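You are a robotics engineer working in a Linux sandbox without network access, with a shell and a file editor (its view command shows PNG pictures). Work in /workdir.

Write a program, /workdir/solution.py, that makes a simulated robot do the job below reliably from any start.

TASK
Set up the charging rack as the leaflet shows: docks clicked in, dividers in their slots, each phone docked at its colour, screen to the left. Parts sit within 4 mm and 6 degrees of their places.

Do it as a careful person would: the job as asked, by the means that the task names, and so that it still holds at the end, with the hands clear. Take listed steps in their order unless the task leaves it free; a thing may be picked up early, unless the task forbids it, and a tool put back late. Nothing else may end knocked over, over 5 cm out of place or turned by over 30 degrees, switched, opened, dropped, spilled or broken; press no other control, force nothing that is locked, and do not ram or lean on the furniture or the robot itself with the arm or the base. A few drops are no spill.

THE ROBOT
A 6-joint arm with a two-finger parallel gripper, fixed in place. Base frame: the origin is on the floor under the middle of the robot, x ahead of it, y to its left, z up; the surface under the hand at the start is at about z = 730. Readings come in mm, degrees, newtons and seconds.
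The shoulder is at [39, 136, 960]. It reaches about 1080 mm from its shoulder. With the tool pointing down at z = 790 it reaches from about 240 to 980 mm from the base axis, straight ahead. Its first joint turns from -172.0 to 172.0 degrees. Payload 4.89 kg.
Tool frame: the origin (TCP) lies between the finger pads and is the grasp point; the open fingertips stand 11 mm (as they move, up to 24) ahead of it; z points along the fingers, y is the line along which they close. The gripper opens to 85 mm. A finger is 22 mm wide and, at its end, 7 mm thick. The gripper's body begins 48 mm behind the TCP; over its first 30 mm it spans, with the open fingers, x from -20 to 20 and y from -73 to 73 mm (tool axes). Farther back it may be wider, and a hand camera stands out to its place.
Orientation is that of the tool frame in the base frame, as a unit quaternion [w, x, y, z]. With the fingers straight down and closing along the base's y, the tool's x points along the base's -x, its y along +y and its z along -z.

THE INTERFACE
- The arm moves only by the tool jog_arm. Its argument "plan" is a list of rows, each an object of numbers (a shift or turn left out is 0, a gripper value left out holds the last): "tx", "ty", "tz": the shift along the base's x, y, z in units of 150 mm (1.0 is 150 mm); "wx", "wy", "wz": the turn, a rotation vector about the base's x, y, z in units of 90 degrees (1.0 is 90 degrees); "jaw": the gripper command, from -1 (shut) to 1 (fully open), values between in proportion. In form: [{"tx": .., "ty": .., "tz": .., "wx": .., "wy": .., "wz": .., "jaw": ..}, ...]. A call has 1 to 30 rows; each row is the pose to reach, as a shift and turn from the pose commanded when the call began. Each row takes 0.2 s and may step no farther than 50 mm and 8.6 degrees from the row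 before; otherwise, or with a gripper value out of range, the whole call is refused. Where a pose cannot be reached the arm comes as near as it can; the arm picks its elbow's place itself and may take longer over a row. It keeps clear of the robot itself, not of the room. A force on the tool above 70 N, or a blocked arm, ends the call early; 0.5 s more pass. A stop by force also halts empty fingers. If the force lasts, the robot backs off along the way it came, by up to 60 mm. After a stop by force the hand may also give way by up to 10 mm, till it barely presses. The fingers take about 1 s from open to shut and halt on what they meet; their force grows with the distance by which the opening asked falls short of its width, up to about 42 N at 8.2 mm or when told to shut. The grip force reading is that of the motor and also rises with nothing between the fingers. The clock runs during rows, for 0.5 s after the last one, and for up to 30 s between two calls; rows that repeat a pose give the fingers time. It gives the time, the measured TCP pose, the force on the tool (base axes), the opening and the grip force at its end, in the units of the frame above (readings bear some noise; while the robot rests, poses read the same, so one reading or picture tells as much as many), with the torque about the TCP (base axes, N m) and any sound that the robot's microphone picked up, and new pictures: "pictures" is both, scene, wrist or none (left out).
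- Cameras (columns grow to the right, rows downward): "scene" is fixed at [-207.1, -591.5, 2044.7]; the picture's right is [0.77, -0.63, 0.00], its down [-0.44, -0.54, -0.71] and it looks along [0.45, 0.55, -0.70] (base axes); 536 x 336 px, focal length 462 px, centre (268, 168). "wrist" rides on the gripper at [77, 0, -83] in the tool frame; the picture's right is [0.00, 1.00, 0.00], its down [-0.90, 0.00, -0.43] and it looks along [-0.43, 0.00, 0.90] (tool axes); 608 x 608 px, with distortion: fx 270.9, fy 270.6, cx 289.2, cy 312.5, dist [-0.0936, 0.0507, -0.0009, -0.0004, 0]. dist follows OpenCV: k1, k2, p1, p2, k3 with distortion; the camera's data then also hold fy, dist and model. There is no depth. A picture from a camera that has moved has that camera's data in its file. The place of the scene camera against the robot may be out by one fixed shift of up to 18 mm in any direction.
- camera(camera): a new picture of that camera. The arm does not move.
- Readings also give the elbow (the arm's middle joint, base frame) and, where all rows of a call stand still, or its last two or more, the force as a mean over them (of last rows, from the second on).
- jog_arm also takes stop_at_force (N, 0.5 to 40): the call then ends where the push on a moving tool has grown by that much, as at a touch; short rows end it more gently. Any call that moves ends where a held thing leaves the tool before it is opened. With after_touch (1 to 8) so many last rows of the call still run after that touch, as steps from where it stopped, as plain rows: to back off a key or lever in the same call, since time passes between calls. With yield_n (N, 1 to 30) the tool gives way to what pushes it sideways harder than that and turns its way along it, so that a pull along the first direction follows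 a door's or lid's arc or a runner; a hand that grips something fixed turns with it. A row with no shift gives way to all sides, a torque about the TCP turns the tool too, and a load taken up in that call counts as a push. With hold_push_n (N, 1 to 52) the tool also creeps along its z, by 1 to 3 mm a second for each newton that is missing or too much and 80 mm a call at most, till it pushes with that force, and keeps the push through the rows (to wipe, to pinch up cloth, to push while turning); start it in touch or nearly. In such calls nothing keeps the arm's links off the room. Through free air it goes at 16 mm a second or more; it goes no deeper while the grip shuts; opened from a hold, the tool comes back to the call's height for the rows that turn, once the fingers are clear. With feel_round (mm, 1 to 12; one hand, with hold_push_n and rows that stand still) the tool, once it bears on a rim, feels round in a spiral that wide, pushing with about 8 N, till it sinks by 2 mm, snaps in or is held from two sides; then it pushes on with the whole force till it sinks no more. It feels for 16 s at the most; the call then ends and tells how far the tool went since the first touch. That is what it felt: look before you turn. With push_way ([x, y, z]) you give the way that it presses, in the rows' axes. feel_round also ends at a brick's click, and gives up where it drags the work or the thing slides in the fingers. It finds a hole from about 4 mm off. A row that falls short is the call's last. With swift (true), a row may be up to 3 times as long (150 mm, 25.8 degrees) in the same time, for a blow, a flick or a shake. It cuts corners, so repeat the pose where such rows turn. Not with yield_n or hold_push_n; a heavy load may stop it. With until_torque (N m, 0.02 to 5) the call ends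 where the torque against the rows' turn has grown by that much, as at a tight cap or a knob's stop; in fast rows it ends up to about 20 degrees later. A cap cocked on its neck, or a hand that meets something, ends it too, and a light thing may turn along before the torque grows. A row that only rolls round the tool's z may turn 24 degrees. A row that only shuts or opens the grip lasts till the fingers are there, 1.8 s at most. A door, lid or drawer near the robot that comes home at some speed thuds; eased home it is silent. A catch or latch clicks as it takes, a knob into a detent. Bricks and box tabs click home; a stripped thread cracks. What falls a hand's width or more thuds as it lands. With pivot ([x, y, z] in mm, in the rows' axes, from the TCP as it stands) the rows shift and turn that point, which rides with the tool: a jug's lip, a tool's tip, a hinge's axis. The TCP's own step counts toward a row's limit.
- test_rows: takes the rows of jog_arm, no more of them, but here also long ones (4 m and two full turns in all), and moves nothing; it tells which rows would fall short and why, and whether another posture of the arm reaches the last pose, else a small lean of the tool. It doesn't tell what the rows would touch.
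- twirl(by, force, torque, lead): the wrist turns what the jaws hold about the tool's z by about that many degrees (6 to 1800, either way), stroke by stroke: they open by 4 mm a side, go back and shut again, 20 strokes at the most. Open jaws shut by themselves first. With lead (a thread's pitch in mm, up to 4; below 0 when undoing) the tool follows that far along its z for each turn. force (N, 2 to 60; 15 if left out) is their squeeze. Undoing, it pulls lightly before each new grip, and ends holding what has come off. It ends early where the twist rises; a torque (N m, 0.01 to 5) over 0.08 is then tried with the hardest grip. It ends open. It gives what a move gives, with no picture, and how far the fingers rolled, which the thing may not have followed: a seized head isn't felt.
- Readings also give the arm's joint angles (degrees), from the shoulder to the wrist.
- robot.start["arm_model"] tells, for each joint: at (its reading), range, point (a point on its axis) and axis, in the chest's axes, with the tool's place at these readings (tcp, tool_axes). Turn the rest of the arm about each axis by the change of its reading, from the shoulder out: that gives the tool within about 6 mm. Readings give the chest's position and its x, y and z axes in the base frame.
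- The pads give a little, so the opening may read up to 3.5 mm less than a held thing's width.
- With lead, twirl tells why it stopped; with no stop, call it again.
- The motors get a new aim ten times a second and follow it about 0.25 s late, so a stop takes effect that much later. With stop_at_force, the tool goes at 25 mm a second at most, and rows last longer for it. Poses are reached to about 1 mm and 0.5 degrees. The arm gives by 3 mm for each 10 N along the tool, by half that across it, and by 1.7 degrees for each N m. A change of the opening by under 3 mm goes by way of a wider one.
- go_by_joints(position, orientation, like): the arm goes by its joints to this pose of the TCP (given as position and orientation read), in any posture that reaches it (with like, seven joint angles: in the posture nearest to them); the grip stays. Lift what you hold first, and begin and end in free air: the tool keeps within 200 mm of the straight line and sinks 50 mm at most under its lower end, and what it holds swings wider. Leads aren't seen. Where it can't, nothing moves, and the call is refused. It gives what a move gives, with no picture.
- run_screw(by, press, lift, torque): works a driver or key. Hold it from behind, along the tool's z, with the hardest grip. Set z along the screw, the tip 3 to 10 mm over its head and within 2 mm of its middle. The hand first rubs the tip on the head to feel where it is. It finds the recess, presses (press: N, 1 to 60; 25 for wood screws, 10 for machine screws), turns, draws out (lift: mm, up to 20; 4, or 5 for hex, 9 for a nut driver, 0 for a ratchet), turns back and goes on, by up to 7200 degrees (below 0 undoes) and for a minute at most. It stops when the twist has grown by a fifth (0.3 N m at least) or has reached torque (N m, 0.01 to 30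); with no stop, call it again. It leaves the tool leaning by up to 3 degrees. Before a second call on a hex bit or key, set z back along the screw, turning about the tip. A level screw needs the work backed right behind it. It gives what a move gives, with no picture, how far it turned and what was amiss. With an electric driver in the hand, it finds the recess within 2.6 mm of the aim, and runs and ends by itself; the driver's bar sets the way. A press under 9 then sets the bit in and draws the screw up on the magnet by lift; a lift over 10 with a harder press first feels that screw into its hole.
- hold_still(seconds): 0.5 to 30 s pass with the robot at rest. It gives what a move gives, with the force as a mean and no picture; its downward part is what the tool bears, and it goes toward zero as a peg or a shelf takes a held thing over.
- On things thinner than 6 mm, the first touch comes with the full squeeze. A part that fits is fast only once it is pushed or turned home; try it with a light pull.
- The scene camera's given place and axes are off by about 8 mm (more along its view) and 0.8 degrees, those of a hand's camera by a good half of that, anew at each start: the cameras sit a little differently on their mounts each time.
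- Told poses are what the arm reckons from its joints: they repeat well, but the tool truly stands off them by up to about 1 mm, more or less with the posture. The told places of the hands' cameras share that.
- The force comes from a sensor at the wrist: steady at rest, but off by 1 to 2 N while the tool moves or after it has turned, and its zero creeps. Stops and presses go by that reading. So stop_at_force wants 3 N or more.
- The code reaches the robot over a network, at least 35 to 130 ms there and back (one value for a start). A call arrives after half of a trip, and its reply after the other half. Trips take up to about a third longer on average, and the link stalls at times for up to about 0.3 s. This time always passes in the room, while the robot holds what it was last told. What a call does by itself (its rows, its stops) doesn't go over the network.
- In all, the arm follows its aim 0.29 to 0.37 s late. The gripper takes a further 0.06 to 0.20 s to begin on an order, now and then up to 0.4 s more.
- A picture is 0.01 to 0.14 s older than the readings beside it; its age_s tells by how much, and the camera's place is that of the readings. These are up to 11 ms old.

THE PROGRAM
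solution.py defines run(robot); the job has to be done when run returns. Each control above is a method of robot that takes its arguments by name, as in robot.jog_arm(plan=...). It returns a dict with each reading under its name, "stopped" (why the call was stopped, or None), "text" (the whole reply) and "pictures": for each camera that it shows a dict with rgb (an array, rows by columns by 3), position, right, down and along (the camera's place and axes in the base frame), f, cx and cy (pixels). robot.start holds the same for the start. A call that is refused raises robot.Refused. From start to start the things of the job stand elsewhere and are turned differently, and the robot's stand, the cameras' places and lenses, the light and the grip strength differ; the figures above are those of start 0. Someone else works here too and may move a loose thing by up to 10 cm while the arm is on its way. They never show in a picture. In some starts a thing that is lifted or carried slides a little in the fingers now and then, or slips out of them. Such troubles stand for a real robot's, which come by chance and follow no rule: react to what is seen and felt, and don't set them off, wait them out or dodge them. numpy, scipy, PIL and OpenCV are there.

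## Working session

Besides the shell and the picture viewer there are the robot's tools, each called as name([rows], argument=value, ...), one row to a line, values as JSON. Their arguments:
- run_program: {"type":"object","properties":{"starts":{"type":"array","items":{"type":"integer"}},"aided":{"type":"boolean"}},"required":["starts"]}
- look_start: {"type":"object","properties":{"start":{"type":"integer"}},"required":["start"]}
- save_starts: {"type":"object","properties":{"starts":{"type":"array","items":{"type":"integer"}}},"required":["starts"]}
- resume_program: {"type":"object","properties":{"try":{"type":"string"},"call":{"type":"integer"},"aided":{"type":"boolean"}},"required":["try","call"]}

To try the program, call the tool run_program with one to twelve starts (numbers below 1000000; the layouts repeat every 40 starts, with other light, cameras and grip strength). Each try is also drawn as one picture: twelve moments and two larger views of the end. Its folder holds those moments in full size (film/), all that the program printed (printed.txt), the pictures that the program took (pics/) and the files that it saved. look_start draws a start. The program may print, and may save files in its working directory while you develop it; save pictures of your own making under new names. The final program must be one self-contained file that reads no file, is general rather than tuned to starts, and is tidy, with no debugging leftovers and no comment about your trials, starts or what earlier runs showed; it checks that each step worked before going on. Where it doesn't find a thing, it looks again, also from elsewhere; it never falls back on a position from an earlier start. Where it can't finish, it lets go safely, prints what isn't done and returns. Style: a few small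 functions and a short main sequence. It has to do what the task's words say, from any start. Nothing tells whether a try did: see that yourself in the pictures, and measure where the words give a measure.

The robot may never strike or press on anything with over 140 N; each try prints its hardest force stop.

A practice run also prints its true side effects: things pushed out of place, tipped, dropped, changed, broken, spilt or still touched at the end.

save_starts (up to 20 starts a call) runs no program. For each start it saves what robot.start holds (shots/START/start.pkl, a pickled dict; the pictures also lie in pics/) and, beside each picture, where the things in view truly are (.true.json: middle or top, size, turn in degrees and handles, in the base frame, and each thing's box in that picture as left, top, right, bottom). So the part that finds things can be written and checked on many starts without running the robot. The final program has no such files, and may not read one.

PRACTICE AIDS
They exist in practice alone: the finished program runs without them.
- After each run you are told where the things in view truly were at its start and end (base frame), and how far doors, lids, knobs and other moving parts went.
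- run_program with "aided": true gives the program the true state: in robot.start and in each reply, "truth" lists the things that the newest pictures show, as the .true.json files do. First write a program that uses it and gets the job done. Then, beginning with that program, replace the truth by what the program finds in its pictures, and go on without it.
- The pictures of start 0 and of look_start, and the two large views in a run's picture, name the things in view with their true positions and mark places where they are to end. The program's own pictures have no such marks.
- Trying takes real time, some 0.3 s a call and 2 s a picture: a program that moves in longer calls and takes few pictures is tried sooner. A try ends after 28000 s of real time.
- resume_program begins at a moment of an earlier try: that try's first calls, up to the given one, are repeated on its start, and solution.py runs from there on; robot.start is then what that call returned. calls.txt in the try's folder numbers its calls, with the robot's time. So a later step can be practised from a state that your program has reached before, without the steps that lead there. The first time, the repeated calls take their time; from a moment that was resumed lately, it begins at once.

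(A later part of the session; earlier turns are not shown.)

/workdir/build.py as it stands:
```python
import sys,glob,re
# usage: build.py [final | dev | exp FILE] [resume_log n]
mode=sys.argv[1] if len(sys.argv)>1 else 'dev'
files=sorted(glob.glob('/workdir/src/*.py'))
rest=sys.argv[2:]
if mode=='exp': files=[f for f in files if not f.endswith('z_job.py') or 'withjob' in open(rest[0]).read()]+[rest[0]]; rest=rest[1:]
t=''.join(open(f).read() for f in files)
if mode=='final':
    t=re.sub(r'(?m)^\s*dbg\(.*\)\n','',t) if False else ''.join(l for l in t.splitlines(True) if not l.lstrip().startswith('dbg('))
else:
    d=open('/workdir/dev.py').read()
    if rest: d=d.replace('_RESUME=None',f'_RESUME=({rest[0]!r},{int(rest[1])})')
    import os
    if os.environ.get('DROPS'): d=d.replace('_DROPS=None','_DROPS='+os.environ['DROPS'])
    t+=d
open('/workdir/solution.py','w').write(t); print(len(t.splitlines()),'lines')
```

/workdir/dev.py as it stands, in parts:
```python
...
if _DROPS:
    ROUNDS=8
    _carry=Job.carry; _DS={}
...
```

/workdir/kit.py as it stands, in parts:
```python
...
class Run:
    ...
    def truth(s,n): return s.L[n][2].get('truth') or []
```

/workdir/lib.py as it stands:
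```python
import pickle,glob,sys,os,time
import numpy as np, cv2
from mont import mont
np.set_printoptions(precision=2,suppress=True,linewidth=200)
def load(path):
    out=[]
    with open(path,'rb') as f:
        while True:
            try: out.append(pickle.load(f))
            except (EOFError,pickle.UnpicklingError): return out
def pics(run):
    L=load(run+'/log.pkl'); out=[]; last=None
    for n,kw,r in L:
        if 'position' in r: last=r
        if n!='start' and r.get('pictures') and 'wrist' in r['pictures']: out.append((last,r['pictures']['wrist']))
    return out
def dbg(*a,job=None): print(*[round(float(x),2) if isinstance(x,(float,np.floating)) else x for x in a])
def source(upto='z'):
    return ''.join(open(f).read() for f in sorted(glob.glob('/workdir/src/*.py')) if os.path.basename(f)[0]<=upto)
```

run_program(starts=[68,69,72,74,75,78,79,107], aided=true)

```text
start 68: the program ran to its end; ended at 1329 s after 512 calls; force stops 0; side effects: none; picture: runs/021_start68/film.png
truly, at the start (base frame, mm): black divider middle [559.0, 82.0, 766.0], turned 6.0 degrees; black divider middle [591.0, 85.0, 766.0], turned 6.0 degrees; black divider middle [622.0, 89.0, 766.0], turned 6.0 degrees; black divider middle [654.0, 92.0, 766.0], turned 6.0 degrees; black divider middle [686.0, 96.0, 766.0], turned 6.0 degrees; black divider middle [718.0, 99.0, 766.0], turned 6.0 degrees; black divider middle [750.0, 103.0, 766.0], turned 6.0 degrees; small red phone middle [688.0, 573.0, 796.0], turned -11.0 degrees; small blue phone middle [564.0, 597.0, 796.0], turned -11.0 degrees; small green phone middle [771.0, 558.0, 796.0], turned -11.0 degrees; small yellow phone middle [606.0, 589.0, 796.0], turned -11.0 degrees; small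 white phone middle [730.0, 566.0, 796.0], turned -11.0 degrees; small purple phone middle [647.0, 581.0, 796.0], turned -11.0 degrees; white dock middle [758.0, 480.0, 747.0], turned 103.0 degrees; white dock middle [719.0, 379.0, 756.0], turned -88.0 degrees; white dock middle [721.0, 329.0, 756.0], turned -88.0 degrees
truly, at the end (base frame, mm): black divider middle [630.0, 170.0, 770.0], turned 90.0 degrees; black divider middle [630.0, 220.0, 770.0], turned 90.0 degrees; black divider middle [630.0, 269.0, 770.0], turned 90.0 degrees; black divider middle [630.0, 320.0, 770.0], turned 90.0 degrees; black divider middle [630.0, 371.0, 770.0], turned 90.0 degrees; black divider middle [630.0, 419.0, 770.0], turned 90.0 degrees; black divider middle [630.0, 471.0, 770.0], turned 90.0 degrees; small red phone middle [630.0, 445.0, 820.0], turned -90.0 degrees; small blue phone middle [630.0, 395.0, 820.0], turned -90.0 degrees; small green phone middle [630.0, 345.0, 820.0], turned -90.0 degrees; small yellow phone middle [630.0, 295.0, 820.0], turned -90.0 degrees; small white phone middle [630.0, 245.0, 820.0], turned -90.0 degrees; small purple phone middle [630.0, 195.0, 820.0], turned -90.0 degrees; white dock middle [630.0, 445.0, 759.0], turned 90.0 degrees; white dock middle [630.0, 395.0, 759.0], turned -90.0 degrees; white dock middle [630.0, 345.0, 759.0], turned -90.0 degrees
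Looking again: the dock is not in the fingers
Looking again: the divider is not in the fingers
Looking again: the red phone is not in the fingers
The rack is set up.

start 69: the program ran to its end; ended at 1568 s after 561 calls; force stops 0; side effects: none; picture: runs/021_start69/film.png
truly, at the start (base frame, mm): black divider middle [567.0, 22.0, 766.0], turned -9.0 degrees; black divider middle [599.0, 17.0, 766.0], turned -9.0 degrees; black divider middle [631.0, 12.0, 766.0], turned -9.0 degrees; black divider middle [662.0, 7.0, 766.0], turned -9.0 degrees; black divider middle [694.0, 2.0, 766.0], turned -9.0 degrees; black divider middle [725.0, -3.0, 766.0], turned -9.0 degrees; black divider middle [757.0, -8.0, 766.0], turned -9.0 degrees; small red phone middle [562.0, 605.0, 796.0], turned -16.0 degrees; small blue phone middle [441.0, 640.0, 796.0], turned -16.0 degrees; small green phone middle [642.0, 581.0, 796.0], turned -16.0 degrees; small yellow phone middle [481.0, 628.0, 796.0], turned -16.0 degrees; small white phone middle [602.0, 593.0, 796.0], turned -16.0 degrees; small purple phone middle [521.0, 617.0, 796.0], turned -16.0 degrees; white dock middle [725.0, 537.0, 747.0], turned -123.0 degrees; white dock middle [681.0, 416.0, 756.0], turned -91.0 degrees; white dock middle [680.0, 366.0, 756.0], turned -91.0 degrees
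truly, at the end (base frame, mm): black divider middle [580.0, 470.0, 770.0], turned 90.0 degrees; black divider middle [580.0, 420.0, 770.0], turned -90.0 degrees; black divider middle [580.0, 370.0, 770.0], turned 90.0 degrees; black divider middle [580.0, 320.0, 770.0], turned 90.0 degrees; black divider middle [580.0, 270.0, 770.0], turned 90.0 degrees; black divider middle [580.0, 220.0, 770.0], turned 90.0 degrees; black divider middle [580.0, 170.0, 770.0], turned 90.0 degrees; small red phone middle [580.0, 445.0, 820.0], turned -89.0 degrees; small blue phone middle [580.0, 395.0, 820.0], turned -89.0 degrees; small green phone middle [580.0, 345.0, 820.0], turned -90.0 degrees; small yellow phone middle [580.0, 295.0, 820.0], turned -90.0 degrees; small white phone middle [580.0, 245.0, 820.0], turned -89.0 degrees; small purple phone middle [580.0, 195.0, 820.0], turned -90.0 degrees; white dock middle [580.0, 445.0, 759.0], turned -90.0 degrees; white dock middle [580.0, 345.0, 759.0], turned -90.0 degrees; white dock middle [580.0, 295.0, 759.0], turned -90.0 degrees
Looking again: the dock is not in the fingers
Looking again: the dock has moved
Looking again: the divider is not in the fingers
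Looking again: the red phone is not in the fingers
The rack is set up.

start 72: the program ran to its end; ended at 1494 s after 549 calls; force stops 0; side effects: none; picture: runs/021_start72/film.png
truly, at the start (base frame, mm): black divider middle [646.0, 116.0, 766.0], turned -3.0 degrees; black divider middle [678.0, 115.0, 766.0], turned -3.0 degrees; black divider middle [710.0, 113.0, 766.0], turned -3.0 degrees; black divider middle [742.0, 112.0, 766.0], turned -3.0 degrees; black divider middle [774.0, 110.0, 766.0], turned -3.0 degrees; black divider middle [806.0, 109.0, 766.0], turned -3.0 degrees; black divider middle [838.0, 107.0, 766.0], turned -3.0 degrees; small red phone middle [686.0, 661.0, 796.0], turned 14.0 degrees; small blue phone middle [564.0, 631.0, 796.0], turned 14.0 degrees; small green phone middle [768.0, 681.0, 796.0], turned 14.0 degrees; small yellow phone middle [604.0, 641.0, 796.0], turned 14.0 degrees; small white phone middle [727.0, 671.0, 796.0], turned 14.0 degrees; small purple phone middle [645.0, 651.0, 796.0], turned 14.0 degrees; white dock middle [786.0, 453.0, 747.0], turned -31.0 degrees; white dock middle [865.0, 455.0, 756.0], turned -96.0 degrees; white dock middle [860.0, 405.0, 756.0], turned -96.0 degrees
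truly, at the end (base frame, mm): black divider middle [680.0, 519.0, 770.0], turned 90.0 degrees; black divider middle [680.0, 469.0, 770.0], turned 90.0 degrees; black divider middle [680.0, 420.0, 770.0], turned 90.0 degrees; black divider middle [680.0, 369.0, 770.0], turned 90.0 degrees; black divider middle [680.0, 320.0, 770.0], turned -90.0 degrees; black divider middle [680.0, 271.0, 770.0], turned 90.0 degrees; black divider middle [680.0, 219.0, 770.0], turned 90.0 degrees; small red phone middle [680.0, 495.0, 820.0], turned -90.0 degrees; small blue phone middle [680.0, 445.0, 820.0], turned -90.0 degrees; small green phone middle [680.0, 395.0, 820.0], turned -90.0 degrees; small yellow phone middle [680.0, 345.0, 820.0], turned -90.0 degrees; small white phone middle [680.0, 295.0, 820.0], turned -90.0 degrees; small purple phone middle [680.0, 245.0, 820.0], turned -90.0 degrees; white dock middle [680.0, 495.0, 759.0], turned -90.0 degrees; white dock middle [680.0, 395.0, 759.0], turned -90.0 degrees; white dock middle [680.0, 345.0, 759.0], turned -90.0 degrees
Looking again: the dock is not in the fingers
Looking again: the divider is not in the fingers
Looking again: there is no clear way for the hand
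Looking again: the red phone is not in the fingers
The rack is set up.

start 74: the program ran to its end; ended at 1369 s after 505 calls; force stops 0; side effects: none; picture: runs/021_start74/film.png
truly, at the start (base frame, mm): black divider middle [463.0, -47.0, 766.0], turned 11.0 degrees; black divider middle [494.0, -41.0, 766.0], turned 11.0 degrees; black divider middle [526.0, -34.0, 766.0], turned 11.0 degrees; black divider middle [557.0, -28.0, 766.0], turned 11.0 degrees; black divider middle [589.0, -22.0, 766.0], turned 11.0 degrees; black divider middle [620.0, -16.0, 766.0], turned 11.0 degrees; black divider middle [651.0, -10.0, 766.0], turned 11.0 degrees; small red phone middle [620.0, 562.0, 796.0], turned -12.0 degrees; small blue phone middle [497.0, 588.0, 796.0], turned -12.0 degrees; small green phone middle [702.0, 544.0, 796.0], turned -12.0 degrees; small yellow phone middle [538.0, 579.0, 796.0], turned -12.0 degrees; small white phone middle [661.0, 553.0, 796.0], turned -12.0 degrees; small purple phone middle [579.0, 571.0, 796.0], turned -12.0 degrees; white dock middle [752.0, 402.0, 747.0], turned 60.0 degrees; white dock middle [740.0, 267.0, 756.0], turned -109.0 degrees; white dock middle [724.0, 220.0, 756.0], turned -109.0 degrees
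truly, at the end (base frame, mm): black divider middle [580.0, 120.0, 770.0], turned 90.0 degrees; black divider middle [580.0, 170.0, 770.0], turned 90.0 degrees; black divider middle [580.0, 219.0, 770.0], turned 90.0 degrees; black divider middle [580.0, 270.0, 770.0], turned 90.0 degrees; black divider middle [580.0, 320.0, 770.0], turned 90.0 degrees; black divider middle [580.0, 369.0, 770.0], turned 90.0 degrees; black divider middle [580.0, 421.0, 770.0], turned 90.0 degrees; small red phone middle [580.0, 395.0, 820.0], turned -90.0 degrees; small blue phone middle [580.0, 345.0, 820.0], turned -91.0 degrees; small green phone middle [580.0, 295.0, 820.0], turned -91.0 degrees; small yellow phone middle [580.0, 245.0, 820.0], turned -90.0 degrees; small white phone middle [580.0, 195.0, 820.0], turned -90.0 degrees; small purple phone middle [580.0, 145.0, 820.0], turned -91.0 degrees; white dock middle [580.0, 395.0, 759.0], turned 90.0 degrees; white dock middle [580.0, 345.0, 759.0], turned -91.0 degrees; white dock middle [580.0, 295.0, 759.0], turned -91.0 degrees
Looking again: the dock is not in the fingers
Looking again: the divider is not in the fingers
Looking again: the red phone is not in the fingers
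The rack is set up.

start 75: the program ran to its end; ended at 1632 s after 588 calls; force stops 0; side effects: none; picture: runs/021_start75/film.png
truly, at the start (base frame, mm): black divider middle [555.0, -5.0, 766.0], turned -21.0 degrees; black divider middle [584.0, -17.0, 766.0], turned -21.0 degrees; black divider middle [614.0, -29.0, 766.0], turned -21.0 degrees; black divider middle [644.0, -40.0, 766.0], turned -21.0 degrees; black divider middle [674.0, -52.0, 766.0], turned -21.0 degrees; black divider middle [704.0, -63.0, 766.0], turned -21.0 degrees; black divider middle [733.0, -75.0, 766.0], turned -21.0 degrees; small red phone middle [673.0, 557.0, 796.0], turned 20.0 degrees; small blue phone middle [554.0, 515.0, 796.0], turned 20.0 degrees; small green phone middle [752.0, 586.0, 796.0], turned 20.0 degrees; small yellow phone middle [594.0, 529.0, 796.0], turned 20.0 degrees; small white phone middle [712.0, 572.0, 796.0], turned 20.0 degrees; small purple phone middle [633.0, 543.0, 796.0], turned 20.0 degrees; white dock middle [759.0, 439.0, 747.0], turned -90.0 degrees; white dock middle [760.0, 345.0, 756.0], turned -90.0 degrees; white dock middle [760.0, 295.0, 756.0], turned -90.0 degrees
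truly, at the end (base frame, mm): 
Looking again: the dock is not in the fingers
Looking again: the divider is not in the fingers
Looking again: the blue phone is not in the fingers
Looking again: the blue phone has been laid over
The rack is set up.

start 78: the program ran to its end; ended at 1403 s after 518 calls; force stops 0; side effects: none; picture: runs/021_start78/film.png
truly, at the start (base frame, mm): black divider middle [593.0, 45.0, 766.0], turned 17.0 degrees; black divider middle [624.0, 54.0, 766.0], turned 17.0 degrees; black divider middle [654.0, 64.0, 766.0], turned 17.0 degrees; black divider middle [685.0, 73.0, 766.0], turned 17.0 degrees; black divider middle [715.0, 83.0, 766.0], turned 17.0 degrees; black divider middle [746.0, 92.0, 766.0], turned 17.0 degrees; black divider middle [776.0, 102.0, 766.0], turned 17.0 degrees; small red phone middle [672.0, 630.0, 796.0], turned -23.0 degrees; small blue phone middle [556.0, 679.0, 796.0], turned -23.0 degrees; small green phone middle [750.0, 598.0, 796.0], turned -23.0 degrees; small yellow phone middle [595.0, 663.0, 796.0], turned -23.0 degrees; small white phone middle [711.0, 614.0, 796.0], turned -23.0 degrees; small purple phone middle [634.0, 646.0, 796.0], turned -23.0 degrees; white dock middle [799.0, 521.0, 756.0], turned -94.0 degrees; white dock middle [795.0, 472.0, 756.0], turned -94.0 degrees; white dock middle [792.0, 422.0, 756.0], turned -94.0 degrees
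truly, at the end (base frame, mm): black divider middle [630.0, 220.0, 770.0], turned 90.0 degrees; black divider middle [630.0, 270.0, 770.0], turned 90.0 degrees; black divider middle [630.0, 319.0, 770.0], turned 90.0 degrees; black divider middle [630.0, 371.0, 770.0], turned 90.0 degrees; black divider middle [630.0, 420.0, 770.0], turned 90.0 degrees; black divider middle [630.0, 470.0, 770.0], turned 90.0 degrees; black divider middle [630.0, 520.0, 770.0], turned 90.0 degrees; small red phone middle [630.0, 495.0, 820.0], turned -90.0 degrees; small blue phone middle [630.0, 445.0, 820.0], turned -90.0 degrees; small green phone middle [630.0, 395.0, 820.0], turned -90.0 degrees; small yellow phone middle [630.0, 345.0, 820.0], turned -90.0 degrees; small white phone middle [630.0, 295.0, 820.0], turned -90.0 degrees; small purple phone middle [630.0, 245.0, 820.0], turned -89.0 degrees; white dock middle [630.0, 445.0, 759.0], turned -89.0 degrees; white dock middle [630.0, 395.0, 759.0], turned -90.0 degrees; white dock middle [630.0, 345.0, 759.0], turned -90.0 degrees
Looking again: the dock is not in the fingers
Looking again: the divider is not in the fingers
Looking again: the purple phone is not in the fingers
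The rack is set up.

start 79: the program ran to its end; ended at 1472 s after 518 calls; force stops 0; side effects: none; picture: runs/021_start79/film.png
truly, at the start (base frame, mm): black divider middle [463.0, 31.0, 766.0], turned -2.0 degrees; black divider middle [495.0, 30.0, 766.0], turned -2.0 degrees; black divider middle [527.0, 29.0, 766.0], turned -2.0 degrees; black divider middle [559.0, 28.0, 766.0], turned -2.0 degrees; black divider middle [591.0, 27.0, 766.0], turned -2.0 degrees; black divider middle [623.0, 26.0, 766.0], turned -2.0 degrees; black divider middle [655.0, 25.0, 766.0], turned -2.0 degrees; small red phone middle [726.0, 619.0, 796.0], turned -15.0 degrees; small blue phone middle [605.0, 651.0, 796.0], turned -15.0 degrees; small green phone middle [808.0, 597.0, 796.0], turned -15.0 degrees; small yellow phone middle [645.0, 640.0, 796.0], turned -15.0 degrees; small white phone middle [767.0, 608.0, 796.0], turned -15.0 degrees; small purple phone middle [686.0, 629.0, 796.0], turned -15.0 degrees; white dock middle [747.0, 481.0, 747.0], turned 30.0 degrees; white dock middle [668.0, 401.0, 756.0], turned -90.0 degrees; white dock middle [668.0, 351.0, 756.0], turned -90.0 degrees
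truly, at the end (base frame, mm): black divider middle [580.0, 470.0, 770.0], turned 90.0 degrees; black divider middle [580.0, 420.0, 770.0], turned 90.0 degrees; black divider middle [580.0, 370.0, 770.0], turned 90.0 degrees; black divider middle [580.0, 320.0, 770.0], turned 90.0 degrees; black divider middle [580.0, 269.0, 770.0], turned 90.0 degrees; black divider middle [580.0, 219.0, 770.0], turned 90.0 degrees; black divider middle [580.0, 169.0, 770.0], turned 90.0 degrees; small red phone middle [580.0, 445.0, 820.0], turned -90.0 degrees; small blue phone middle [580.0, 395.0, 820.0], turned -90.0 degrees; small green phone middle [580.0, 345.0, 820.0], turned -90.0 degrees; small yellow phone middle [580.0, 295.0, 820.0], turned -90.0 degrees; small white phone middle [580.0, 245.0, 820.0], turned -90.0 degrees; small purple phone middle [580.0, 195.0, 820.0], turned -90.0 degrees; white dock middle [580.0, 295.0, 759.0], turned -90.0 degrees; white dock middle [580.0, 345.0, 759.0], turned -90.0 degrees; white dock middle [580.0, 245.0, 759.0], turned -90.0 degrees
Looking again: the dock is not in the fingers
Looking again: the dock is not in the fingers
Looking again: the divider is not in the fingers
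The rack is set up.

start 107: the program ran to its end; ended at 1382 s after 504 calls; force stops 0; side effects: none; picture: runs/021_start107/film.png
truly, at the start (base frame, mm): black divider middle [559.0, 85.0, 766.0], turned 8.0 degrees; black divider middle [590.0, 90.0, 766.0], turned 8.0 degrees; black divider middle [622.0, 94.0, 766.0], turned 8.0 degrees; black divider middle [654.0, 98.0, 766.0], turned 8.0 degrees; black divider middle [685.0, 103.0, 766.0], turned 8.0 degrees; black divider middle [717.0, 107.0, 766.0], turned 8.0 degrees; black divider middle [749.0, 112.0, 766.0], turned 8.0 degrees; small red phone middle [593.0, 693.0, 796.0], turned 9.0 degrees; small blue phone middle [468.0, 674.0, 796.0], turned 9.0 degrees; small green phone middle [676.0, 705.0, 796.0], turned 9.0 degrees; small yellow phone middle [510.0, 680.0, 796.0], turned 9.0 degrees; small white phone middle [634.0, 699.0, 796.0], turned 9.0 degrees; small purple phone middle [551.0, 686.0, 796.0], turned 9.0 degrees; white dock middle [609.0, 593.0, 747.0], turned 91.0 degrees; white dock middle [704.0, 424.0, 756.0], turned -73.0 degrees; white dock middle [719.0, 377.0, 756.0], turned -73.0 degrees
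truly, at the end (base frame, mm): black divider middle [580.0, 219.0, 770.0], turned 90.0 degrees; black divider middle [580.0, 269.0, 770.0], turned 90.0 degrees; black divider middle [580.0, 320.0, 770.0], turned 90.0 degrees; black divider middle [580.0, 369.0, 770.0], turned 90.0 degrees; black divider middle [580.0, 420.0, 770.0], turned 90.0 degrees; black divider middle [580.0, 470.0, 770.0], turned 90.0 degrees; black divider middle [580.0, 519.0, 770.0], turned 90.0 degrees; small red phone middle [580.0, 495.0, 820.0], turned -90.0 degrees; small blue phone middle [580.0, 445.0, 820.0], turned -90.0 degrees; small green phone middle [580.0, 395.0, 820.0], turned -90.0 degrees; small yellow phone middle [580.0, 345.0, 820.0], turned -90.0 degrees; small white phone middle [580.0, 295.0, 820.0], turned -90.0 degrees; small purple phone middle [580.0, 245.0, 820.0], turned -90.0 degrees; white dock middle [580.0, 495.0, 759.0], turned 90.0 degrees; white dock middle [580.0, 395.0, 759.0], turned -90.0 degrees; white dock middle [580.0, 345.0, 759.0], turned -90.0 degrees
Looking again: the dock is not in the fingers
Looking again: the divider is not in the fingers
Looking again: the red phone is not in the fingers
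The rack is set up.
```

View /workdir/runs/021_start75/film.png

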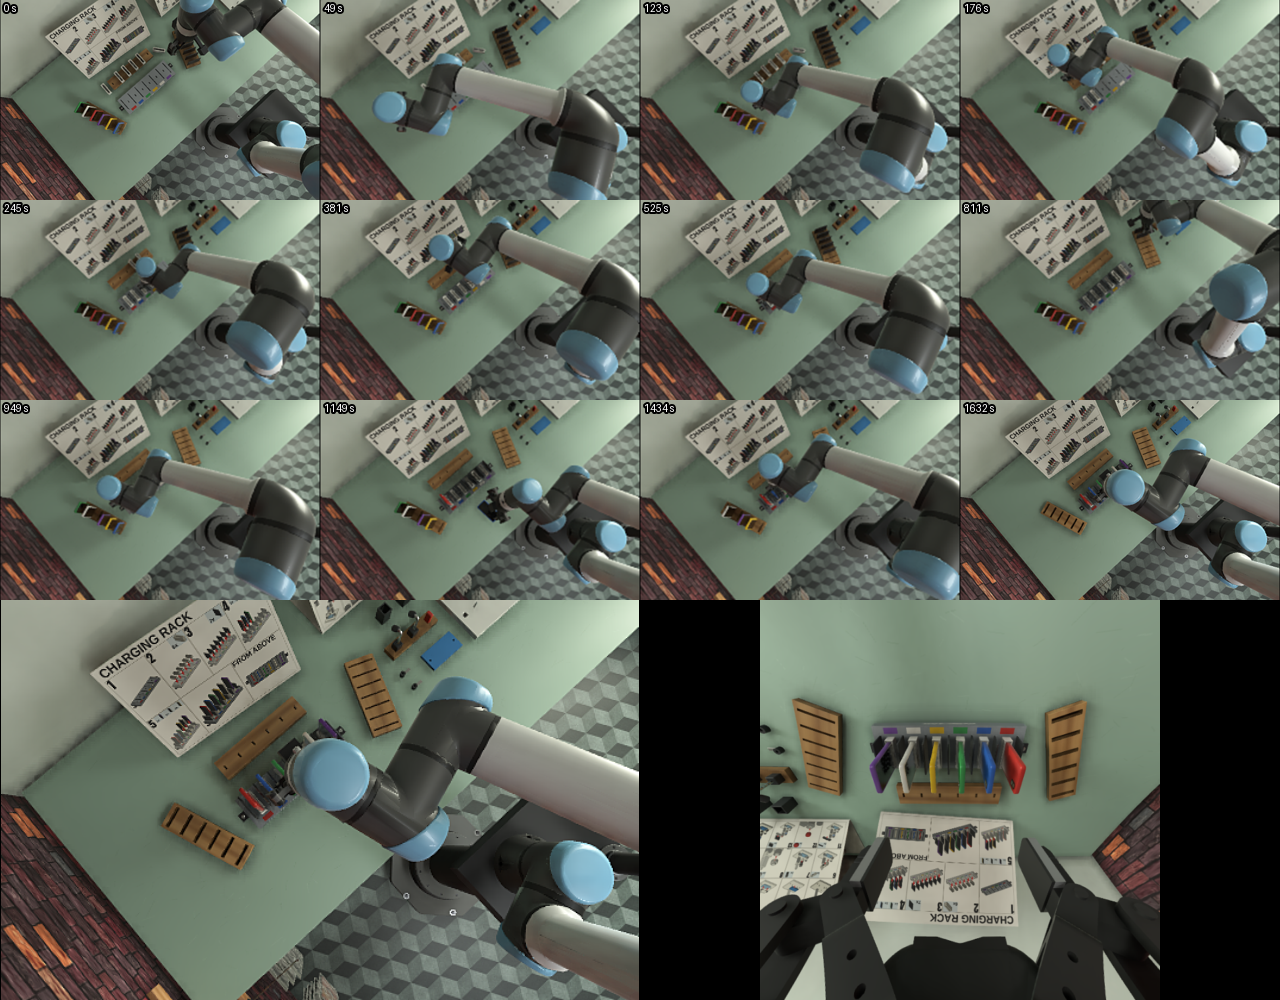

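```bash
cd /workdir; tail -32 runs/021_start75/debug.txt | cut -c1-140; tail -4 runs/021_start75/calls.txt | cut -c1-200; grep -B8 -A3 "no clear way" runs/021_start72/debug.txt | cut -c1-190; grep -h "stock facing" runs/021*/debug.txt; grep -h " lead " runs/021*/debug.txt | awk '{print $NF}' | sort -n | head -5
```

```text
[547 t=1524.4 cpu=268] lowered 5.0 [-0.07  0.34  9.7  -0.1   0.14 -0.01] True
[548 t=1528.7 cpu=268] lowered 8.0 [-0.11 -0.21  0.1   0.25 -0.09 -0.01] True
[553 t=1539.0 cpu=269] pressed 10 -0.31 True
[554 t=1540.3 cpu=271] grasp purple phone [632.31 542.04 795.58] True 9.0 25.0 [-0.    0.   48.49] [109.93   0.01   0.02] [ 0.01 -0.07 -0.02
[557 t=1549.4 cpu=271] before pick purple phone [632.31 542.04 795.58   0.02   0.01 109.93]
[557 t=1549.4 cpu=272] at pick purple phone [632.82 541.89 796.2    0.02   0.01 109.82] 0.84 0.94
[560 t=1555.8 cpu=272] gripped 8.8 [-0.37 -0.   -0.32 -0.    0.21  0.  ]
[561 t=1559.3 cpu=272] lifted 0.28 1.38 -0.01
[563 t=1570.6 cpu=272] lowered 5.0 [ 0.3  -0.25  0.89 -0.21  0.06 -0.24] True
[565 t=1577.7 cpu=272] lowered 5.0 [-0.32  0.54  9.8   0.25 -0.28  0.33] True
[566 t=1582.4 cpu=272] lowered 8.0 [ 0.2  -0.    0.    0.25  0.29  0.33] True
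[571 t=1592.2 cpu=273] pressed 10 -0.13 True
[587 t=1620.4 cpu=277] lead red phone 478.16
[587 t=1620.4 cpu=277] lead blue phone 457.54
[587 t=1620.4 cpu=277] lead green phone 458.98
[587 t=1620.4 cpu=277] lead yellow phone 321.41
[587 t=1620.4 cpu=277] lead white phone 264.08
[587 t=1620.4 cpu=277] lead purple phone 820.7
[587 t=1620.4 cpu=278] review yellow phone [629.4  244.26 819.78] 0.82
[587 t=1620.4 cpu=279] review purple phone [629.42 144.26 819.81] 0.74
[587 t=1620.4 cpu=279] review red phone [629.37 394.26 819.74] 0.78
[587 t=1620.4 cpu=280] review white phone [629.41 194.26 819.79] 0.7
[587 t=1620.4 cpu=280] review green phone [629.39 294.26 819.77] 0.71
[587 t=1620.4 cpu=281] review divider [629.3  419.25 769.73] 0.77
[587 t=1620.4 cpu=281] review divider [629.31 369.25 769.75] 0.66
[587 t=1620.4 cpu=281] review divider [629.32 319.25 769.76] 0.74
[587 t=1620.4 cpu=282] review divider [629.33 269.25 769.77] 0.74
[587 t=1620.4 cpu=283] review divider [629.35 169.25 769.8 ] 0.6
[587 t=1620.4 cpu=283] review divider [629.36 119.25 769.82] 0.33
[587 t=1620.4 cpu=284] review divider [629.34 219.25 769.79] 0.8
[587 t=1620.4 cpu=284] review blue phone [629.38 344.26 819.75] 0.88
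[587 t=1620.4 cpu=284] reviewed
585 1617.3 s camera
586 1620.4 s jog_arm
587 1620.4 s camera
588 1631.7 s jog_arm
[295 t=798.7 cpu=119] candidate [686.42 316.09 768.94] 0.52 0.88 11836.55
[295 t=798.7 cpu=119] loose divider [10075. 10016.  6146.   919.]
[295 t=798.7 cpu=119] reviewed
[295 t=798.7 cpu=120] grasp divider [682.29 312.87 771.47] True 4.0 20.0 [ -0.     0.   -50.38] [-0.91 -0.99 50.35] [ 0.18 -0.08  0.02]
[298 t=817.4 cpu=120] before pick divider [ 682.29  312.87  771.47 -129.64    1.03    0.71]
[298 t=817.4 cpu=120] at pick divider [ 681.76  314.06  772.27 -129.14    0.93    0.69] 0.33 0.78
[301 t=823.6 cpu=120] gripped 4.0 [ 0.52  0.   -0.15 -0.    0.25  0.  ]
[302 t=827.2 cpu=120] lifted -51.07 0.63 -0.78
[302 t=827.2 cpu=121] TROUBLE there is no clear way for the hand
[305 t=839.5 cpu=121] lowered 5.0 [ 0.03  5.17  2.67  0.26  0.31 -0.15] True
[318 t=864.9 cpu=126] followed [ 0.  0.  0.  0.  0. -0.]
[318 t=864.9 cpu=127] followed [ 0.  0.  0.  0. -0.  0.]
[27 t=62.5 cpu=18] stock facing 699.39
[27 t=64.2 cpu=22] stock facing 621.32
[27 t=66.4 cpu=23] stock facing 695.8
[27 t=64.8 cpu=21] stock facing 798.12
[27 t=64.9 cpu=21] stock facing 683.18
[27 t=60.9 cpu=18] stock facing 1375.96
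[27 t=66.5 cpu=21] stock facing 651.8
[27 t=62.2 cpu=21] stock facing 1161.0
162.24
239.27
264.08
264.28
315.56
```

```bash
cd /workdir && cat > tmp/last.py <<'E'
from kit import *
for d in sys.argv[1:]:
    R=Run(d); N=len(R.L)
    print(d,[len(R.truth(n)) for n in range(N-20,N)])
    n=max(range(N-20,N),key=lambda n:(len(R.truth(n)),n))
    print(n,[(t['name'].split()[-2][:3]+t['name'].split()[-1][:3],*map(int,t['centre']),int(t['yaw']),t['tilt']) for t in R.truth(n)])
E
./py tmp/last.py 021_start75; ls runs/021_start75 runs/021_start75/film
```

```text
021_start75 [16, 16, 16, 16, 16, 16, 16, 16, 0, 0, 0, 0, 0, 0, 16, 16, 0, 0, 0, 0]
584 [('bladiv', 630, 419, 770, 90, 2), ('bladiv', 630, 369, 770, 90, 3), ('bladiv', 630, 320, 770, 90, 0), ('bladiv', 630, 270, 770, 90, 0), ('redpho', 630, 395, 820, -90, 0), ('blupho', 630, 345, 820, -90, 0), ('grepho', 630, 295, 820, -90, 0), ('yelpho', 630, 245, 820, -90, 0), ('whipho', 630, 195, 820, -90, 0), ('purpho', 630, 145, 820, -90, 0), ('whidoc', 630, 395, 759, -90, 0), ('whidoc', 630, 295, 759, -90, 0), ('whidoc', 630, 245, 759, -90, 0), ('whidoc', 630, 195, 759, -90, 0), ('whidoc', 630, 145, 759, -90, 0), ('whidoc', 630, 345, 759, 90, 0)]
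runs/021_start75:
calls.txt
debug.txt
film
film.png
log.pkl
pics
printed.txt
solution.py
state.pkl

runs/021_start75/film:
00_0s.png
01_49s.png
02_123s.png
03_176s.png
04_245s.png
05_381s.png
06_525s.png
07_811s.png
08_949s.png
09_1149s.png
10_1434s.png
11_1632s.png
```

```bash
cd /workdir && cp -r src tmp/src_v5 && sed -i 's/^    ROUNDS=8$/    ROUNDS=10/' dev.py && DROPS='(2,2,2)' python build.py dev
```

```text
1531 lines
```

run_program(starts=[106,57,89,93,101,51,63,159], aided=true)

```text
start 106: the program ran to its end; ended at 2416 s after 839 calls; force stops 0; side effects: none; picture: runs/022_start106/film.png
truly, at the start (base frame, mm): black divider middle [687.0, 68.0, 766.0], turned -28.0 degrees; black divider middle [715.0, 53.0, 766.0], turned -28.0 degrees; black divider middle [744.0, 38.0, 766.0], turned -28.0 degrees; black divider middle [772.0, 22.0, 766.0], turned -28.0 degrees; black divider middle [800.0, 7.0, 766.0], turned -28.0 degrees; black divider middle [828.0, -8.0, 766.0], turned -28.0 degrees; black divider middle [856.0, -23.0, 766.0], turned -28.0 degrees; small red phone middle [756.0, 606.0, 796.0], turned -13.0 degrees; small blue phone middle [633.0, 634.0, 796.0], turned -13.0 degrees; small green phone middle [838.0, 587.0, 796.0], turned -13.0 degrees; small yellow phone middle [674.0, 625.0, 796.0], turned -13.0 degrees; small white phone middle [797.0, 596.0, 796.0], turned -13.0 degrees; small purple phone middle [715.0, 615.0, 796.0], turned -13.0 degrees; white dock middle [775.0, 476.0, 747.0], turned 145.0 degrees; white dock middle [848.0, 392.0, 756.0], turned -84.0 degrees; white dock middle [854.0, 343.0, 756.0], turned -84.0 degrees
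truly, at the end (base frame, mm): black divider middle [680.0, 471.0, 770.0], turned -90.0 degrees; black divider middle [680.0, 419.0, 770.0], turned 90.0 degrees; black divider middle [680.0, 370.0, 770.0], turned 90.0 degrees; black divider middle [680.0, 320.0, 770.0], turned 90.0 degrees; black divider middle [680.0, 270.0, 770.0], turned 90.0 degrees; black divider middle [680.0, 219.0, 770.0], turned 90.0 degrees; black divider middle [680.0, 171.0, 770.0], turned 90.0 degrees; small red phone middle [680.0, 445.0, 820.0], turned -90.0 degrees; small blue phone middle [680.0, 395.0, 820.0], turned -90.0 degrees; small green phone middle [680.0, 345.0, 820.0], turned -90.0 degrees; small yellow phone middle [680.0, 295.0, 820.0], turned -90.0 degrees; small white phone middle [680.0, 245.0, 820.0], turned -90.0 degrees; small purple phone middle [680.0, 195.0, 820.0], turned -90.0 degrees; white dock middle [680.0, 445.0, 759.0], turned -90.0 degrees; white dock middle [680.0, 395.0, 759.0], turned -90.0 degrees; white dock middle [680.0, 345.0, 759.0], turned -90.0 degrees
Looking again: the dock is not in the fingers
Looking again: the dock is not in the fingers
Looking again: the dock is not in the fingers
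Looking again: the dock is not in the fingers
Looking again: the divider is not in the fingers
Looking again: the divider is not free to grip
Looking again: the divider is not in the fingers
Looking again: the red phone is not in the fingers
Looking again: the red phone is not in the fingers
Looking again: the red phone has been laid over
Looking again: the red phone does not meet the rim
Looking again: the yellow phone is not in the fingers
The rack is set up.

start 57: the program ran to its end; ended at 2757 s after 928 calls; force stops 0; side effects: none; picture: runs/022_start57/film.png
truly, at the start (base frame, mm): black divider middle [642.0, -72.0, 766.0], turned 4.0 degrees; black divider middle [674.0, -70.0, 766.0], turned 4.0 degrees; black divider middle [706.0, -67.0, 766.0], turned 4.0 degrees; black divider middle [738.0, -65.0, 766.0], turned 4.0 degrees; black divider middle [770.0, -62.0, 766.0], turned 4.0 degrees; black divider middle [801.0, -60.0, 766.0], turned 4.0 degrees; black divider middle [833.0, -57.0, 766.0], turned 4.0 degrees; small red phone middle [760.0, 542.0, 796.0], turned 28.0 degrees; small blue phone middle [648.0, 484.0, 796.0], turned 28.0 degrees; small green phone middle [834.0, 581.0, 796.0], turned 28.0 degrees; small yellow phone middle [685.0, 503.0, 796.0], turned 28.0 degrees; small white phone middle [797.0, 562.0, 796.0], turned 28.0 degrees; small purple phone middle [722.0, 523.0, 796.0], turned 28.0 degrees; white dock middle [843.0, 385.0, 747.0], turned -61.0 degrees; white dock middle [810.0, 295.0, 756.0], turned -90.0 degrees; white dock middle [810.0, 245.0, 756.0], turned -90.0 degrees
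truly, at the end (base frame, mm): 
Looking again: the dock is not in the fingers
Looking again: the dock is not in the fingers
Looking again: the dock is not in the fingers
Looking again: the dock is not in the fingers
Looking again: the dock has moved
Looking again: the divider is not in the fingers
Looking again: the divider is not in the fingers
Looking again: the divider is not in the fingers
Looking again: the green phone is not in the fingers
Looking again: the green phone is not in the fingers
Looking again: the green phone is not in the fingers
Looking again: the green phone is not in the fingers
Looking again: the green phone is not in the fingers
Looking again: the green phone is not in the fingers
Looking again: the green phone is not in the fingers
Looking again: the green phone is not in the fingers
Looking again: the green phone is not in the fingers
Looking again: the green phone is not in the fingers
Stopped because the green phone is not in the fingers. Not in the rack: 1 x green phone, 1 x yellow phone, 1 x white phone, 1 x purple phone

start 89: the program ran to its end; ended at 3749 s after 909 calls; force stops 0; side effects: none; picture: runs/022_start89/film.png
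truly, at the start (base frame, mm): black divider middle [575.0, 22.0, 766.0], turned -10.0 degrees; black divider middle [606.0, 17.0, 766.0], turned -10.0 degrees; black divider middle [638.0, 12.0, 766.0], turned -10.0 degrees; black divider middle [669.0, 6.0, 766.0], turned -10.0 degrees; black divider middle [701.0, 1.0, 766.0], turned -10.0 degrees; black divider middle [732.0, -4.0, 766.0], turned -10.0 degrees; black divider middle [764.0, -10.0, 766.0], turned -10.0 degrees; small red phone middle [616.0, 613.0, 796.0], turned -24.0 degrees; small blue phone middle [501.0, 664.0, 796.0], turned -24.0 degrees; small green phone middle [693.0, 579.0, 796.0], turned -24.0 degrees; small yellow phone middle [539.0, 647.0, 796.0], turned -24.0 degrees; small white phone middle [654.0, 596.0, 796.0], turned -24.0 degrees; small purple phone middle [578.0, 630.0, 796.0], turned -24.0 degrees; white dock middle [707.0, 494.0, 747.0], turned 70.0 degrees; white dock middle [673.0, 366.0, 756.0], turned -92.0 degrees; white dock middle [672.0, 316.0, 756.0], turned -92.0 degrees
truly, at the end (base frame, mm): black divider middle [580.0, 471.0, 770.0], turned 90.0 degrees; black divider middle [579.0, 424.0, 788.0], turned -91.0 degrees; black divider middle [585.0, 429.0, 773.0], turned 90.0 degrees; black divider middle [579.0, 378.0, 777.0], turned 90.0 degrees; black divider middle [581.0, 337.0, 778.0], turned 90.0 degrees; black divider middle [579.0, 378.0, 783.0], turned 90.0 degrees; small red phone middle [616.0, 613.0, 796.0], turned -24.0 degrees; small blue phone middle [501.0, 664.0, 796.0], turned -24.0 degrees; small green phone middle [693.0, 579.0, 796.0], turned -24.0 degrees; small yellow phone middle [539.0, 647.0, 796.0], turned -24.0 degrees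; small white phone middle [654.0, 596.0, 796.0], turned -24.0 degrees; small purple phone middle [578.0, 630.0, 796.0], turned -24.0 degrees; white dock middle [580.0, 445.0, 759.0], turned 90.0 degrees; white dock middle [580.0, 345.0, 759.0], turned -90.0 degrees; white dock middle [580.0, 295.0, 759.0], turned -90.0 degrees; white dock middle [580.0, 245.0, 759.0], turned -90.0 degrees
Looking again: the dock has moved
Looking again: the dock is not in the fingers
Looking again: the dock is not in the fingers
Looking again: the divider is not in the fingers
Looking again: the divider does not go home
Looking again: the divider does not go home
Looking again: the divider does not go home
Looking again: the divider does not go home
Looking again: the divider does not go home
Looking again: the divider does not go home
Looking again: a divider is not to be seen
Looking again: the divider does not go home
Looking again: the divider has moved
Stopped because the divider has moved. Not in the rack: 6 x divider, 1 x red phone, 1 x blue phone, 1 x green phone, 1 x yellow phone, 1 x white phone, 1 x purple phone

start 93: the program ran to its end; ended at 3981 s after 1097 calls; force stops 0; side effects: none; picture: runs/022_start93/film.png
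truly, at the start (base frame, mm): black divider middle [583.0, 29.0, 766.0], turned -14.0 degrees; black divider middle [614.0, 21.0, 766.0], turned -14.0 degrees; black divider middle [645.0, 14.0, 766.0], turned -14.0 degrees; black divider middle [676.0, 6.0, 766.0], turned -14.0 degrees; black divider middle [707.0, -1.0, 766.0], turned -14.0 degrees; black divider middle [738.0, -9.0, 766.0], turned -14.0 degrees; black divider middle [769.0, -16.0, 766.0], turned -14.0 degrees; small red phone middle [749.0, 603.0, 796.0], turned -2.0 degrees; small blue phone middle [623.0, 608.0, 796.0], turned -2.0 degrees; small green phone middle [833.0, 600.0, 796.0], turned -2.0 degrees; small yellow phone middle [665.0, 607.0, 796.0], turned -2.0 degrees; small white phone middle [791.0, 602.0, 796.0], turned -2.0 degrees; small purple phone middle [707.0, 605.0, 796.0], turned -2.0 degrees; white dock middle [777.0, 482.0, 747.0], turned -48.0 degrees; white dock middle [778.0, 369.0, 756.0], turned -85.0 degrees; white dock middle [783.0, 319.0, 756.0], turned -85.0 degrees
truly, at the end (base frame, mm): black divider middle [630.0, 470.0, 770.0], turned -90.0 degrees; black divider middle [630.0, 420.0, 770.0], turned 90.0 degrees; black divider middle [630.0, 369.0, 770.0], turned 90.0 degrees; black divider middle [630.0, 320.0, 770.0], turned 90.0 degrees; black divider middle [630.0, 270.0, 770.0], turned 90.0 degrees; black divider middle [630.0, 220.0, 770.0], turned 90.0 degrees; black divider middle [630.0, 171.0, 770.0], turned 90.0 degrees; small red phone middle [630.0, 445.0, 820.0], turned -90.0 degrees; small blue phone middle [630.0, 395.0, 820.0], turned -90.0 degrees; small green phone middle [630.0, 345.0, 820.0], turned -90.0 degrees; small yellow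 phone middle [630.0, 295.0, 820.0], turned -90.0 degrees; small white phone middle [630.0, 245.0, 820.0], turned -90.0 degrees; small purple phone middle [630.0, 195.0, 820.0], turned -90.0 degrees; white dock middle [630.0, 445.0, 759.0], turned -90.0 degrees; white dock middle [630.0, 395.0, 759.0], turned -90.0 degrees; white dock middle [630.0, 345.0, 759.0], turned -90.0 degrees
Looking again: the dock is not in the fingers
Looking again: the dock is not in the fingers
Looking again: the divider is not in the fingers
Looking again: the divider is not in the fingers
Looking again: the blue phone is not in the fingers
Looking again: the purple phone is not in the fingers
Looking again: a divider is not to be seen
Looking again: a divider is not to be seen
Looking again: a divider is not to be seen
Looking again: a divider is not to be seen
Looking again: a divider is not to be seen
Looking again: a divider is not to be seen
Looking again: a divider is not to be seen
Stopped because a divider is not to be seen. Not in the rack: 1 x divider

start 101: the program ran to its end; ended at 2039 s after 681 calls; force stops 0; side effects: none; picture: runs/022_start101/film.png
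truly, at the start (base frame, mm): black divider middle [559.0, 26.0, 766.0], turned 21.0 degrees; black divider middle [589.0, 38.0, 766.0], turned 21.0 degrees; black divider middle [619.0, 49.0, 766.0], turned 21.0 degrees; black divider middle [648.0, 61.0, 766.0], turned 21.0 degrees; black divider middle [678.0, 72.0, 766.0], turned 21.0 degrees; black divider middle [708.0, 84.0, 766.0], turned 21.0 degrees; black divider middle [738.0, 96.0, 766.0], turned 21.0 degrees; small red phone middle [679.0, 654.0, 796.0], turned 4.0 degrees; small blue phone middle [553.0, 645.0, 796.0], turned 4.0 degrees; small green phone middle [762.0, 661.0, 796.0], turned 4.0 degrees; small yellow phone middle [595.0, 648.0, 796.0], turned 4.0 degrees; small white phone middle [720.0, 657.0, 796.0], turned 4.0 degrees; small purple phone middle [637.0, 651.0, 796.0], turned 4.0 degrees; white dock middle [779.0, 574.0, 756.0], turned -88.0 degrees; white dock middle [780.0, 524.0, 756.0], turned -88.0 degrees; white dock middle [782.0, 474.0, 756.0], turned -88.0 degrees
truly, at the end (base frame, mm): black divider middle [630.0, 220.0, 770.0], turned 90.0 degrees; black divider middle [630.0, 271.0, 770.0], turned 90.0 degrees; black divider middle [630.0, 320.0, 770.0], turned 90.0 degrees; black divider middle [630.0, 370.0, 770.0], turned 90.0 degrees; black divider middle [630.0, 420.0, 770.0], turned 90.0 degrees; black divider middle [630.0, 471.0, 770.0], turned 90.0 degrees; black divider middle [630.0, 520.0, 770.0], turned 90.0 degrees; small red phone middle [630.0, 495.0, 820.0], turned -90.0 degrees; small blue phone middle [630.0, 445.0, 820.0], turned -90.0 degrees; small green phone middle [630.0, 395.0, 820.0], turned -90.0 degrees; small yellow phone middle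 [630.0, 345.0, 820.0], turned -90.0 degrees; small white phone middle [630.0, 295.0, 820.0], turned -90.0 degrees; small purple phone middle [630.0, 245.0, 820.0], turned -90.0 degrees; white dock middle [630.0, 445.0, 759.0], turned -90.0 degrees; white dock middle [630.0, 395.0, 759.0], turned -90.0 degrees; white dock middle [630.0, 345.0, 759.0], turned -90.0 degrees
Looking again: the dock is not in the fingers
Looking again: the dock is not in the fingers
Looking again: the divider is not in the fingers
Looking again: the divider is not in the fingers
Looking again: the green phone is not in the fingers
Looking again: the green phone has been laid over
Looking again: the yellow phone is not in the fingers
The rack is set up.

start 51: the program ran to its end; ended at 2505 s after 821 calls; force stops 0; side effects: none; picture: runs/022_start51/film.png
truly, at the start (base frame, mm): black divider middle [699.0, 46.0, 766.0], turned 1.0 degrees; black divider middle [731.0, 47.0, 766.0], turned 1.0 degrees; black divider middle [763.0, 47.0, 766.0], turned 1.0 degrees; black divider middle [795.0, 48.0, 766.0], turned 1.0 degrees; black divider middle [827.0, 48.0, 766.0], turned 1.0 degrees; black divider middle [859.0, 49.0, 766.0], turned 1.0 degrees; black divider middle [891.0, 49.0, 766.0], turned 1.0 degrees; small red phone middle [724.0, 583.0, 796.0], turned 3.0 degrees; small blue phone middle [598.0, 576.0, 796.0], turned 3.0 degrees; small green phone middle [808.0, 588.0, 796.0], turned 3.0 degrees; small yellow phone middle [640.0, 579.0, 796.0], turned 3.0 degrees; small white phone middle [766.0, 586.0, 796.0], turned 3.0 degrees; small purple phone middle [682.0, 581.0, 796.0], turned 3.0 degrees; white dock middle [778.0, 492.0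, 748.0], turned 69.0 degrees; white dock middle [804.0, 413.0, 756.0], turned -73.0 degrees; white dock middle [818.0, 365.0, 756.0], turned -73.0 degrees
truly, at the end (base frame, mm): black divider middle [680.0, 170.0, 770.0], turned 90.0 degrees; black divider middle [680.0, 220.0, 770.0], turned 90.0 degrees; black divider middle [680.0, 271.0, 770.0], turned -90.0 degrees; black divider middle [680.0, 321.0, 770.0], turned 90.0 degrees; black divider middle [680.0, 369.0, 770.0], turned 90.0 degrees; black divider middle [680.0, 470.0, 770.0], turned -90.0 degrees; black divider middle [680.0, 421.0, 770.0], turned 90.0 degrees; small red phone middle [680.0, 445.0, 820.0], turned -90.0 degrees; small blue phone middle [680.0, 395.0, 820.0], turned -90.0 degrees; small green phone middle [680.0, 345.0, 820.0], turned -90.0 degrees; small yellow phone middle [680.0, 295.0, 820.0], turned -90.0 degrees; small white phone middle [680.0, 245.0, 820.0], turned -90.0 degrees; small purple phone middle [680.0, 195.0, 820.0], turned -90.0 degrees; white dock middle [680.0, 445.0, 759.0], turned 91.0 degrees; white dock middle [680.0, 345.0, 759.0], turned -90.0 degrees; white dock middle [680.0, 295.0, 759.0], turned -90.0 degrees
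Looking again: the dock is not in the fingers
Looking again: the dock is not in the fingers
Looking again: the divider is not in the fingers
Looking again: the divider has moved
Looking again: the divider does not go home
Looking again: the divider does not go in
Looking again: the divider is not in the fingers
Looking again: the divider is not in the fingers
Looking again: the blue phone is not in the fingers
Looking again: the green phone is not in the fingers
Looking again: the green phone has been laid over
The rack is set up.

start 63: the program ran to its end; ended at 1692 s after 625 calls; force stops 0; side effects: none; picture: runs/022_start63/film.png
truly, at the start (base frame, mm): black divider middle [601.0, 61.0, 766.0], turned 21.0 degrees; black divider middle [630.0, 73.0, 766.0], turned 21.0 degrees; black divider middle [660.0, 84.0, 766.0], turned 21.0 degrees; black divider middle [690.0, 96.0, 766.0], turned 21.0 degrees; black divider middle [720.0, 107.0, 766.0], turned 21.0 degrees; black divider middle [750.0, 119.0, 766.0], turned 21.0 degrees; black divider middle [780.0, 131.0, 766.0], turned 21.0 degrees; small red phone middle [756.0, 634.0, 796.0], turned 26.0 degrees; small blue phone middle [643.0, 579.0, 796.0], turned 26.0 degrees; small green phone middle [832.0, 671.0, 796.0], turned 26.0 degrees; small yellow phone middle [681.0, 597.0, 796.0], turned 26.0 degrees; small white phone middle [794.0, 652.0, 796.0], turned 26.0 degrees; small purple phone middle [718.0, 616.0, 796.0], turned 26.0 degrees; white dock middle [897.0, 477.0, 756.0], turned -93.0 degrees; white dock middle [895.0, 427.0, 756.0], turned -93.0 degrees; white dock middle [892.0, 377.0, 756.0], turned -93.0 degrees
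truly, at the end (base frame, mm): black divider middle [730.0, 219.0, 770.0], turned 90.0 degrees; black divider middle [730.0, 270.0, 770.0], turned -90.0 degrees; black divider middle [730.0, 319.0, 770.0], turned 90.0 degrees; black divider middle [730.0, 370.0, 770.0], turned 90.0 degrees; black divider middle [730.0, 419.0, 770.0], turned 90.0 degrees; black divider middle [730.0, 469.0, 770.0], turned 90.0 degrees; black divider middle [730.0, 519.0, 770.0], turned 90.0 degrees; small red phone middle [730.0, 495.0, 820.0], turned -89.0 degrees; small blue phone middle [730.0, 445.0, 820.0], turned -90.0 degrees; small green phone middle [730.0, 395.0, 820.0], turned -90.0 degrees; small yellow phone middle [730.0, 345.0, 820.0], turned -90.0 degrees; small white phone middle [730.0, 295.0, 820.0], turned -90.0 degrees; small purple phone middle [730.0, 245.0, 820.0], turned -90.0 degrees; white dock middle [730.0, 495.0, 759.0], turned -89.0 degrees; white dock middle [730.0, 445.0, 759.0], turned -90.0 degrees; white dock middle [730.0, 395.0, 759.0], turned -90.0 degrees
Looking again: the dock is not in the fingers
Looking again: the dock is not in the fingers
Looking again: the divider is not in the fingers
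Looking again: the divider is not in the fingers
Looking again: there is no clear way for the hand
Looking again: the yellow phone is not in the fingers
The rack is set up.

start 159: the program ran to its end; ended at 2286 s after 776 calls; force stops 0; side effects: none; picture: runs/022_start159/film.png
truly, at the start (base frame, mm): black divider middle [463.0, 31.0, 766.0], turned -2.0 degrees; black divider middle [495.0, 30.0, 766.0], turned -2.0 degrees; black divider middle [527.0, 29.0, 766.0], turned -2.0 degrees; black divider middle [559.0, 28.0, 766.0], turned -2.0 degrees; black divider middle [591.0, 27.0, 766.0], turned -2.0 degrees; black divider middle [623.0, 26.0, 766.0], turned -2.0 degrees; black divider middle [655.0, 25.0, 766.0], turned -2.0 degrees; small red phone middle [726.0, 619.0, 796.0], turned -15.0 degrees; small blue phone middle [605.0, 651.0, 796.0], turned -15.0 degrees; small green phone middle [808.0, 597.0, 796.0], turned -15.0 degrees; small yellow phone middle [645.0, 640.0, 796.0], turned -15.0 degrees; small white phone middle [767.0, 608.0, 796.0], turned -15.0 degrees; small purple phone middle [686.0, 629.0, 796.0], turned -15.0 degrees; white dock middle [747.0, 481.0, 747.0], turned 30.0 degrees; white dock middle [668.0, 401.0, 756.0], turned -90.0 degrees; white dock middle [668.0, 351.0, 756.0], turned -90.0 degrees
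truly, at the end (base frame, mm): black divider middle [580.0, 471.0, 770.0], turned -90.0 degrees; black divider middle [580.0, 419.0, 770.0], turned 90.0 degrees; black divider middle [580.0, 369.0, 770.0], turned 90.0 degrees; black divider middle [580.0, 320.0, 770.0], turned 90.0 degrees; black divider middle [580.0, 270.0, 770.0], turned 90.0 degrees; black divider middle [580.0, 220.0, 770.0], turned -90.0 degrees; black divider middle [580.0, 170.0, 770.0], turned 90.0 degrees; small red phone middle [580.0, 445.0, 820.0], turned -90.0 degrees; small blue phone middle [580.0, 395.0, 820.0], turned -90.0 degrees; small green phone middle [580.0, 345.0, 820.0], turned -90.0 degrees; small yellow phone middle [580.0, 295.0, 820.0], turned -90.0 degrees; small white phone middle [580.0, 245.0, 820.0], turned -90.0 degrees; small purple phone middle [580.0, 195.0, 820.0], turned -90.0 degrees; white dock middle [580.0, 445.0, 759.0], turned 90.0 degrees; white dock middle [580.0, 295.0, 759.0], turned -90.0 degrees; white dock middle [580.0, 245.0, 759.0], turned -90.0 degrees
Looking again: the dock is not in the fingers
Looking again: the dock is not in the fingers
Looking again: the divider is not in the fingers
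Looking again: the divider is not in the fingers
Looking again: the divider is not in the fingers
Looking again: the blue phone is not in the fingers
Looking again: the blue phone has been laid over
Looking again: the green phone is not in the fingers
Looking again: the green phone is not in the fingers
The rack is set up.
```

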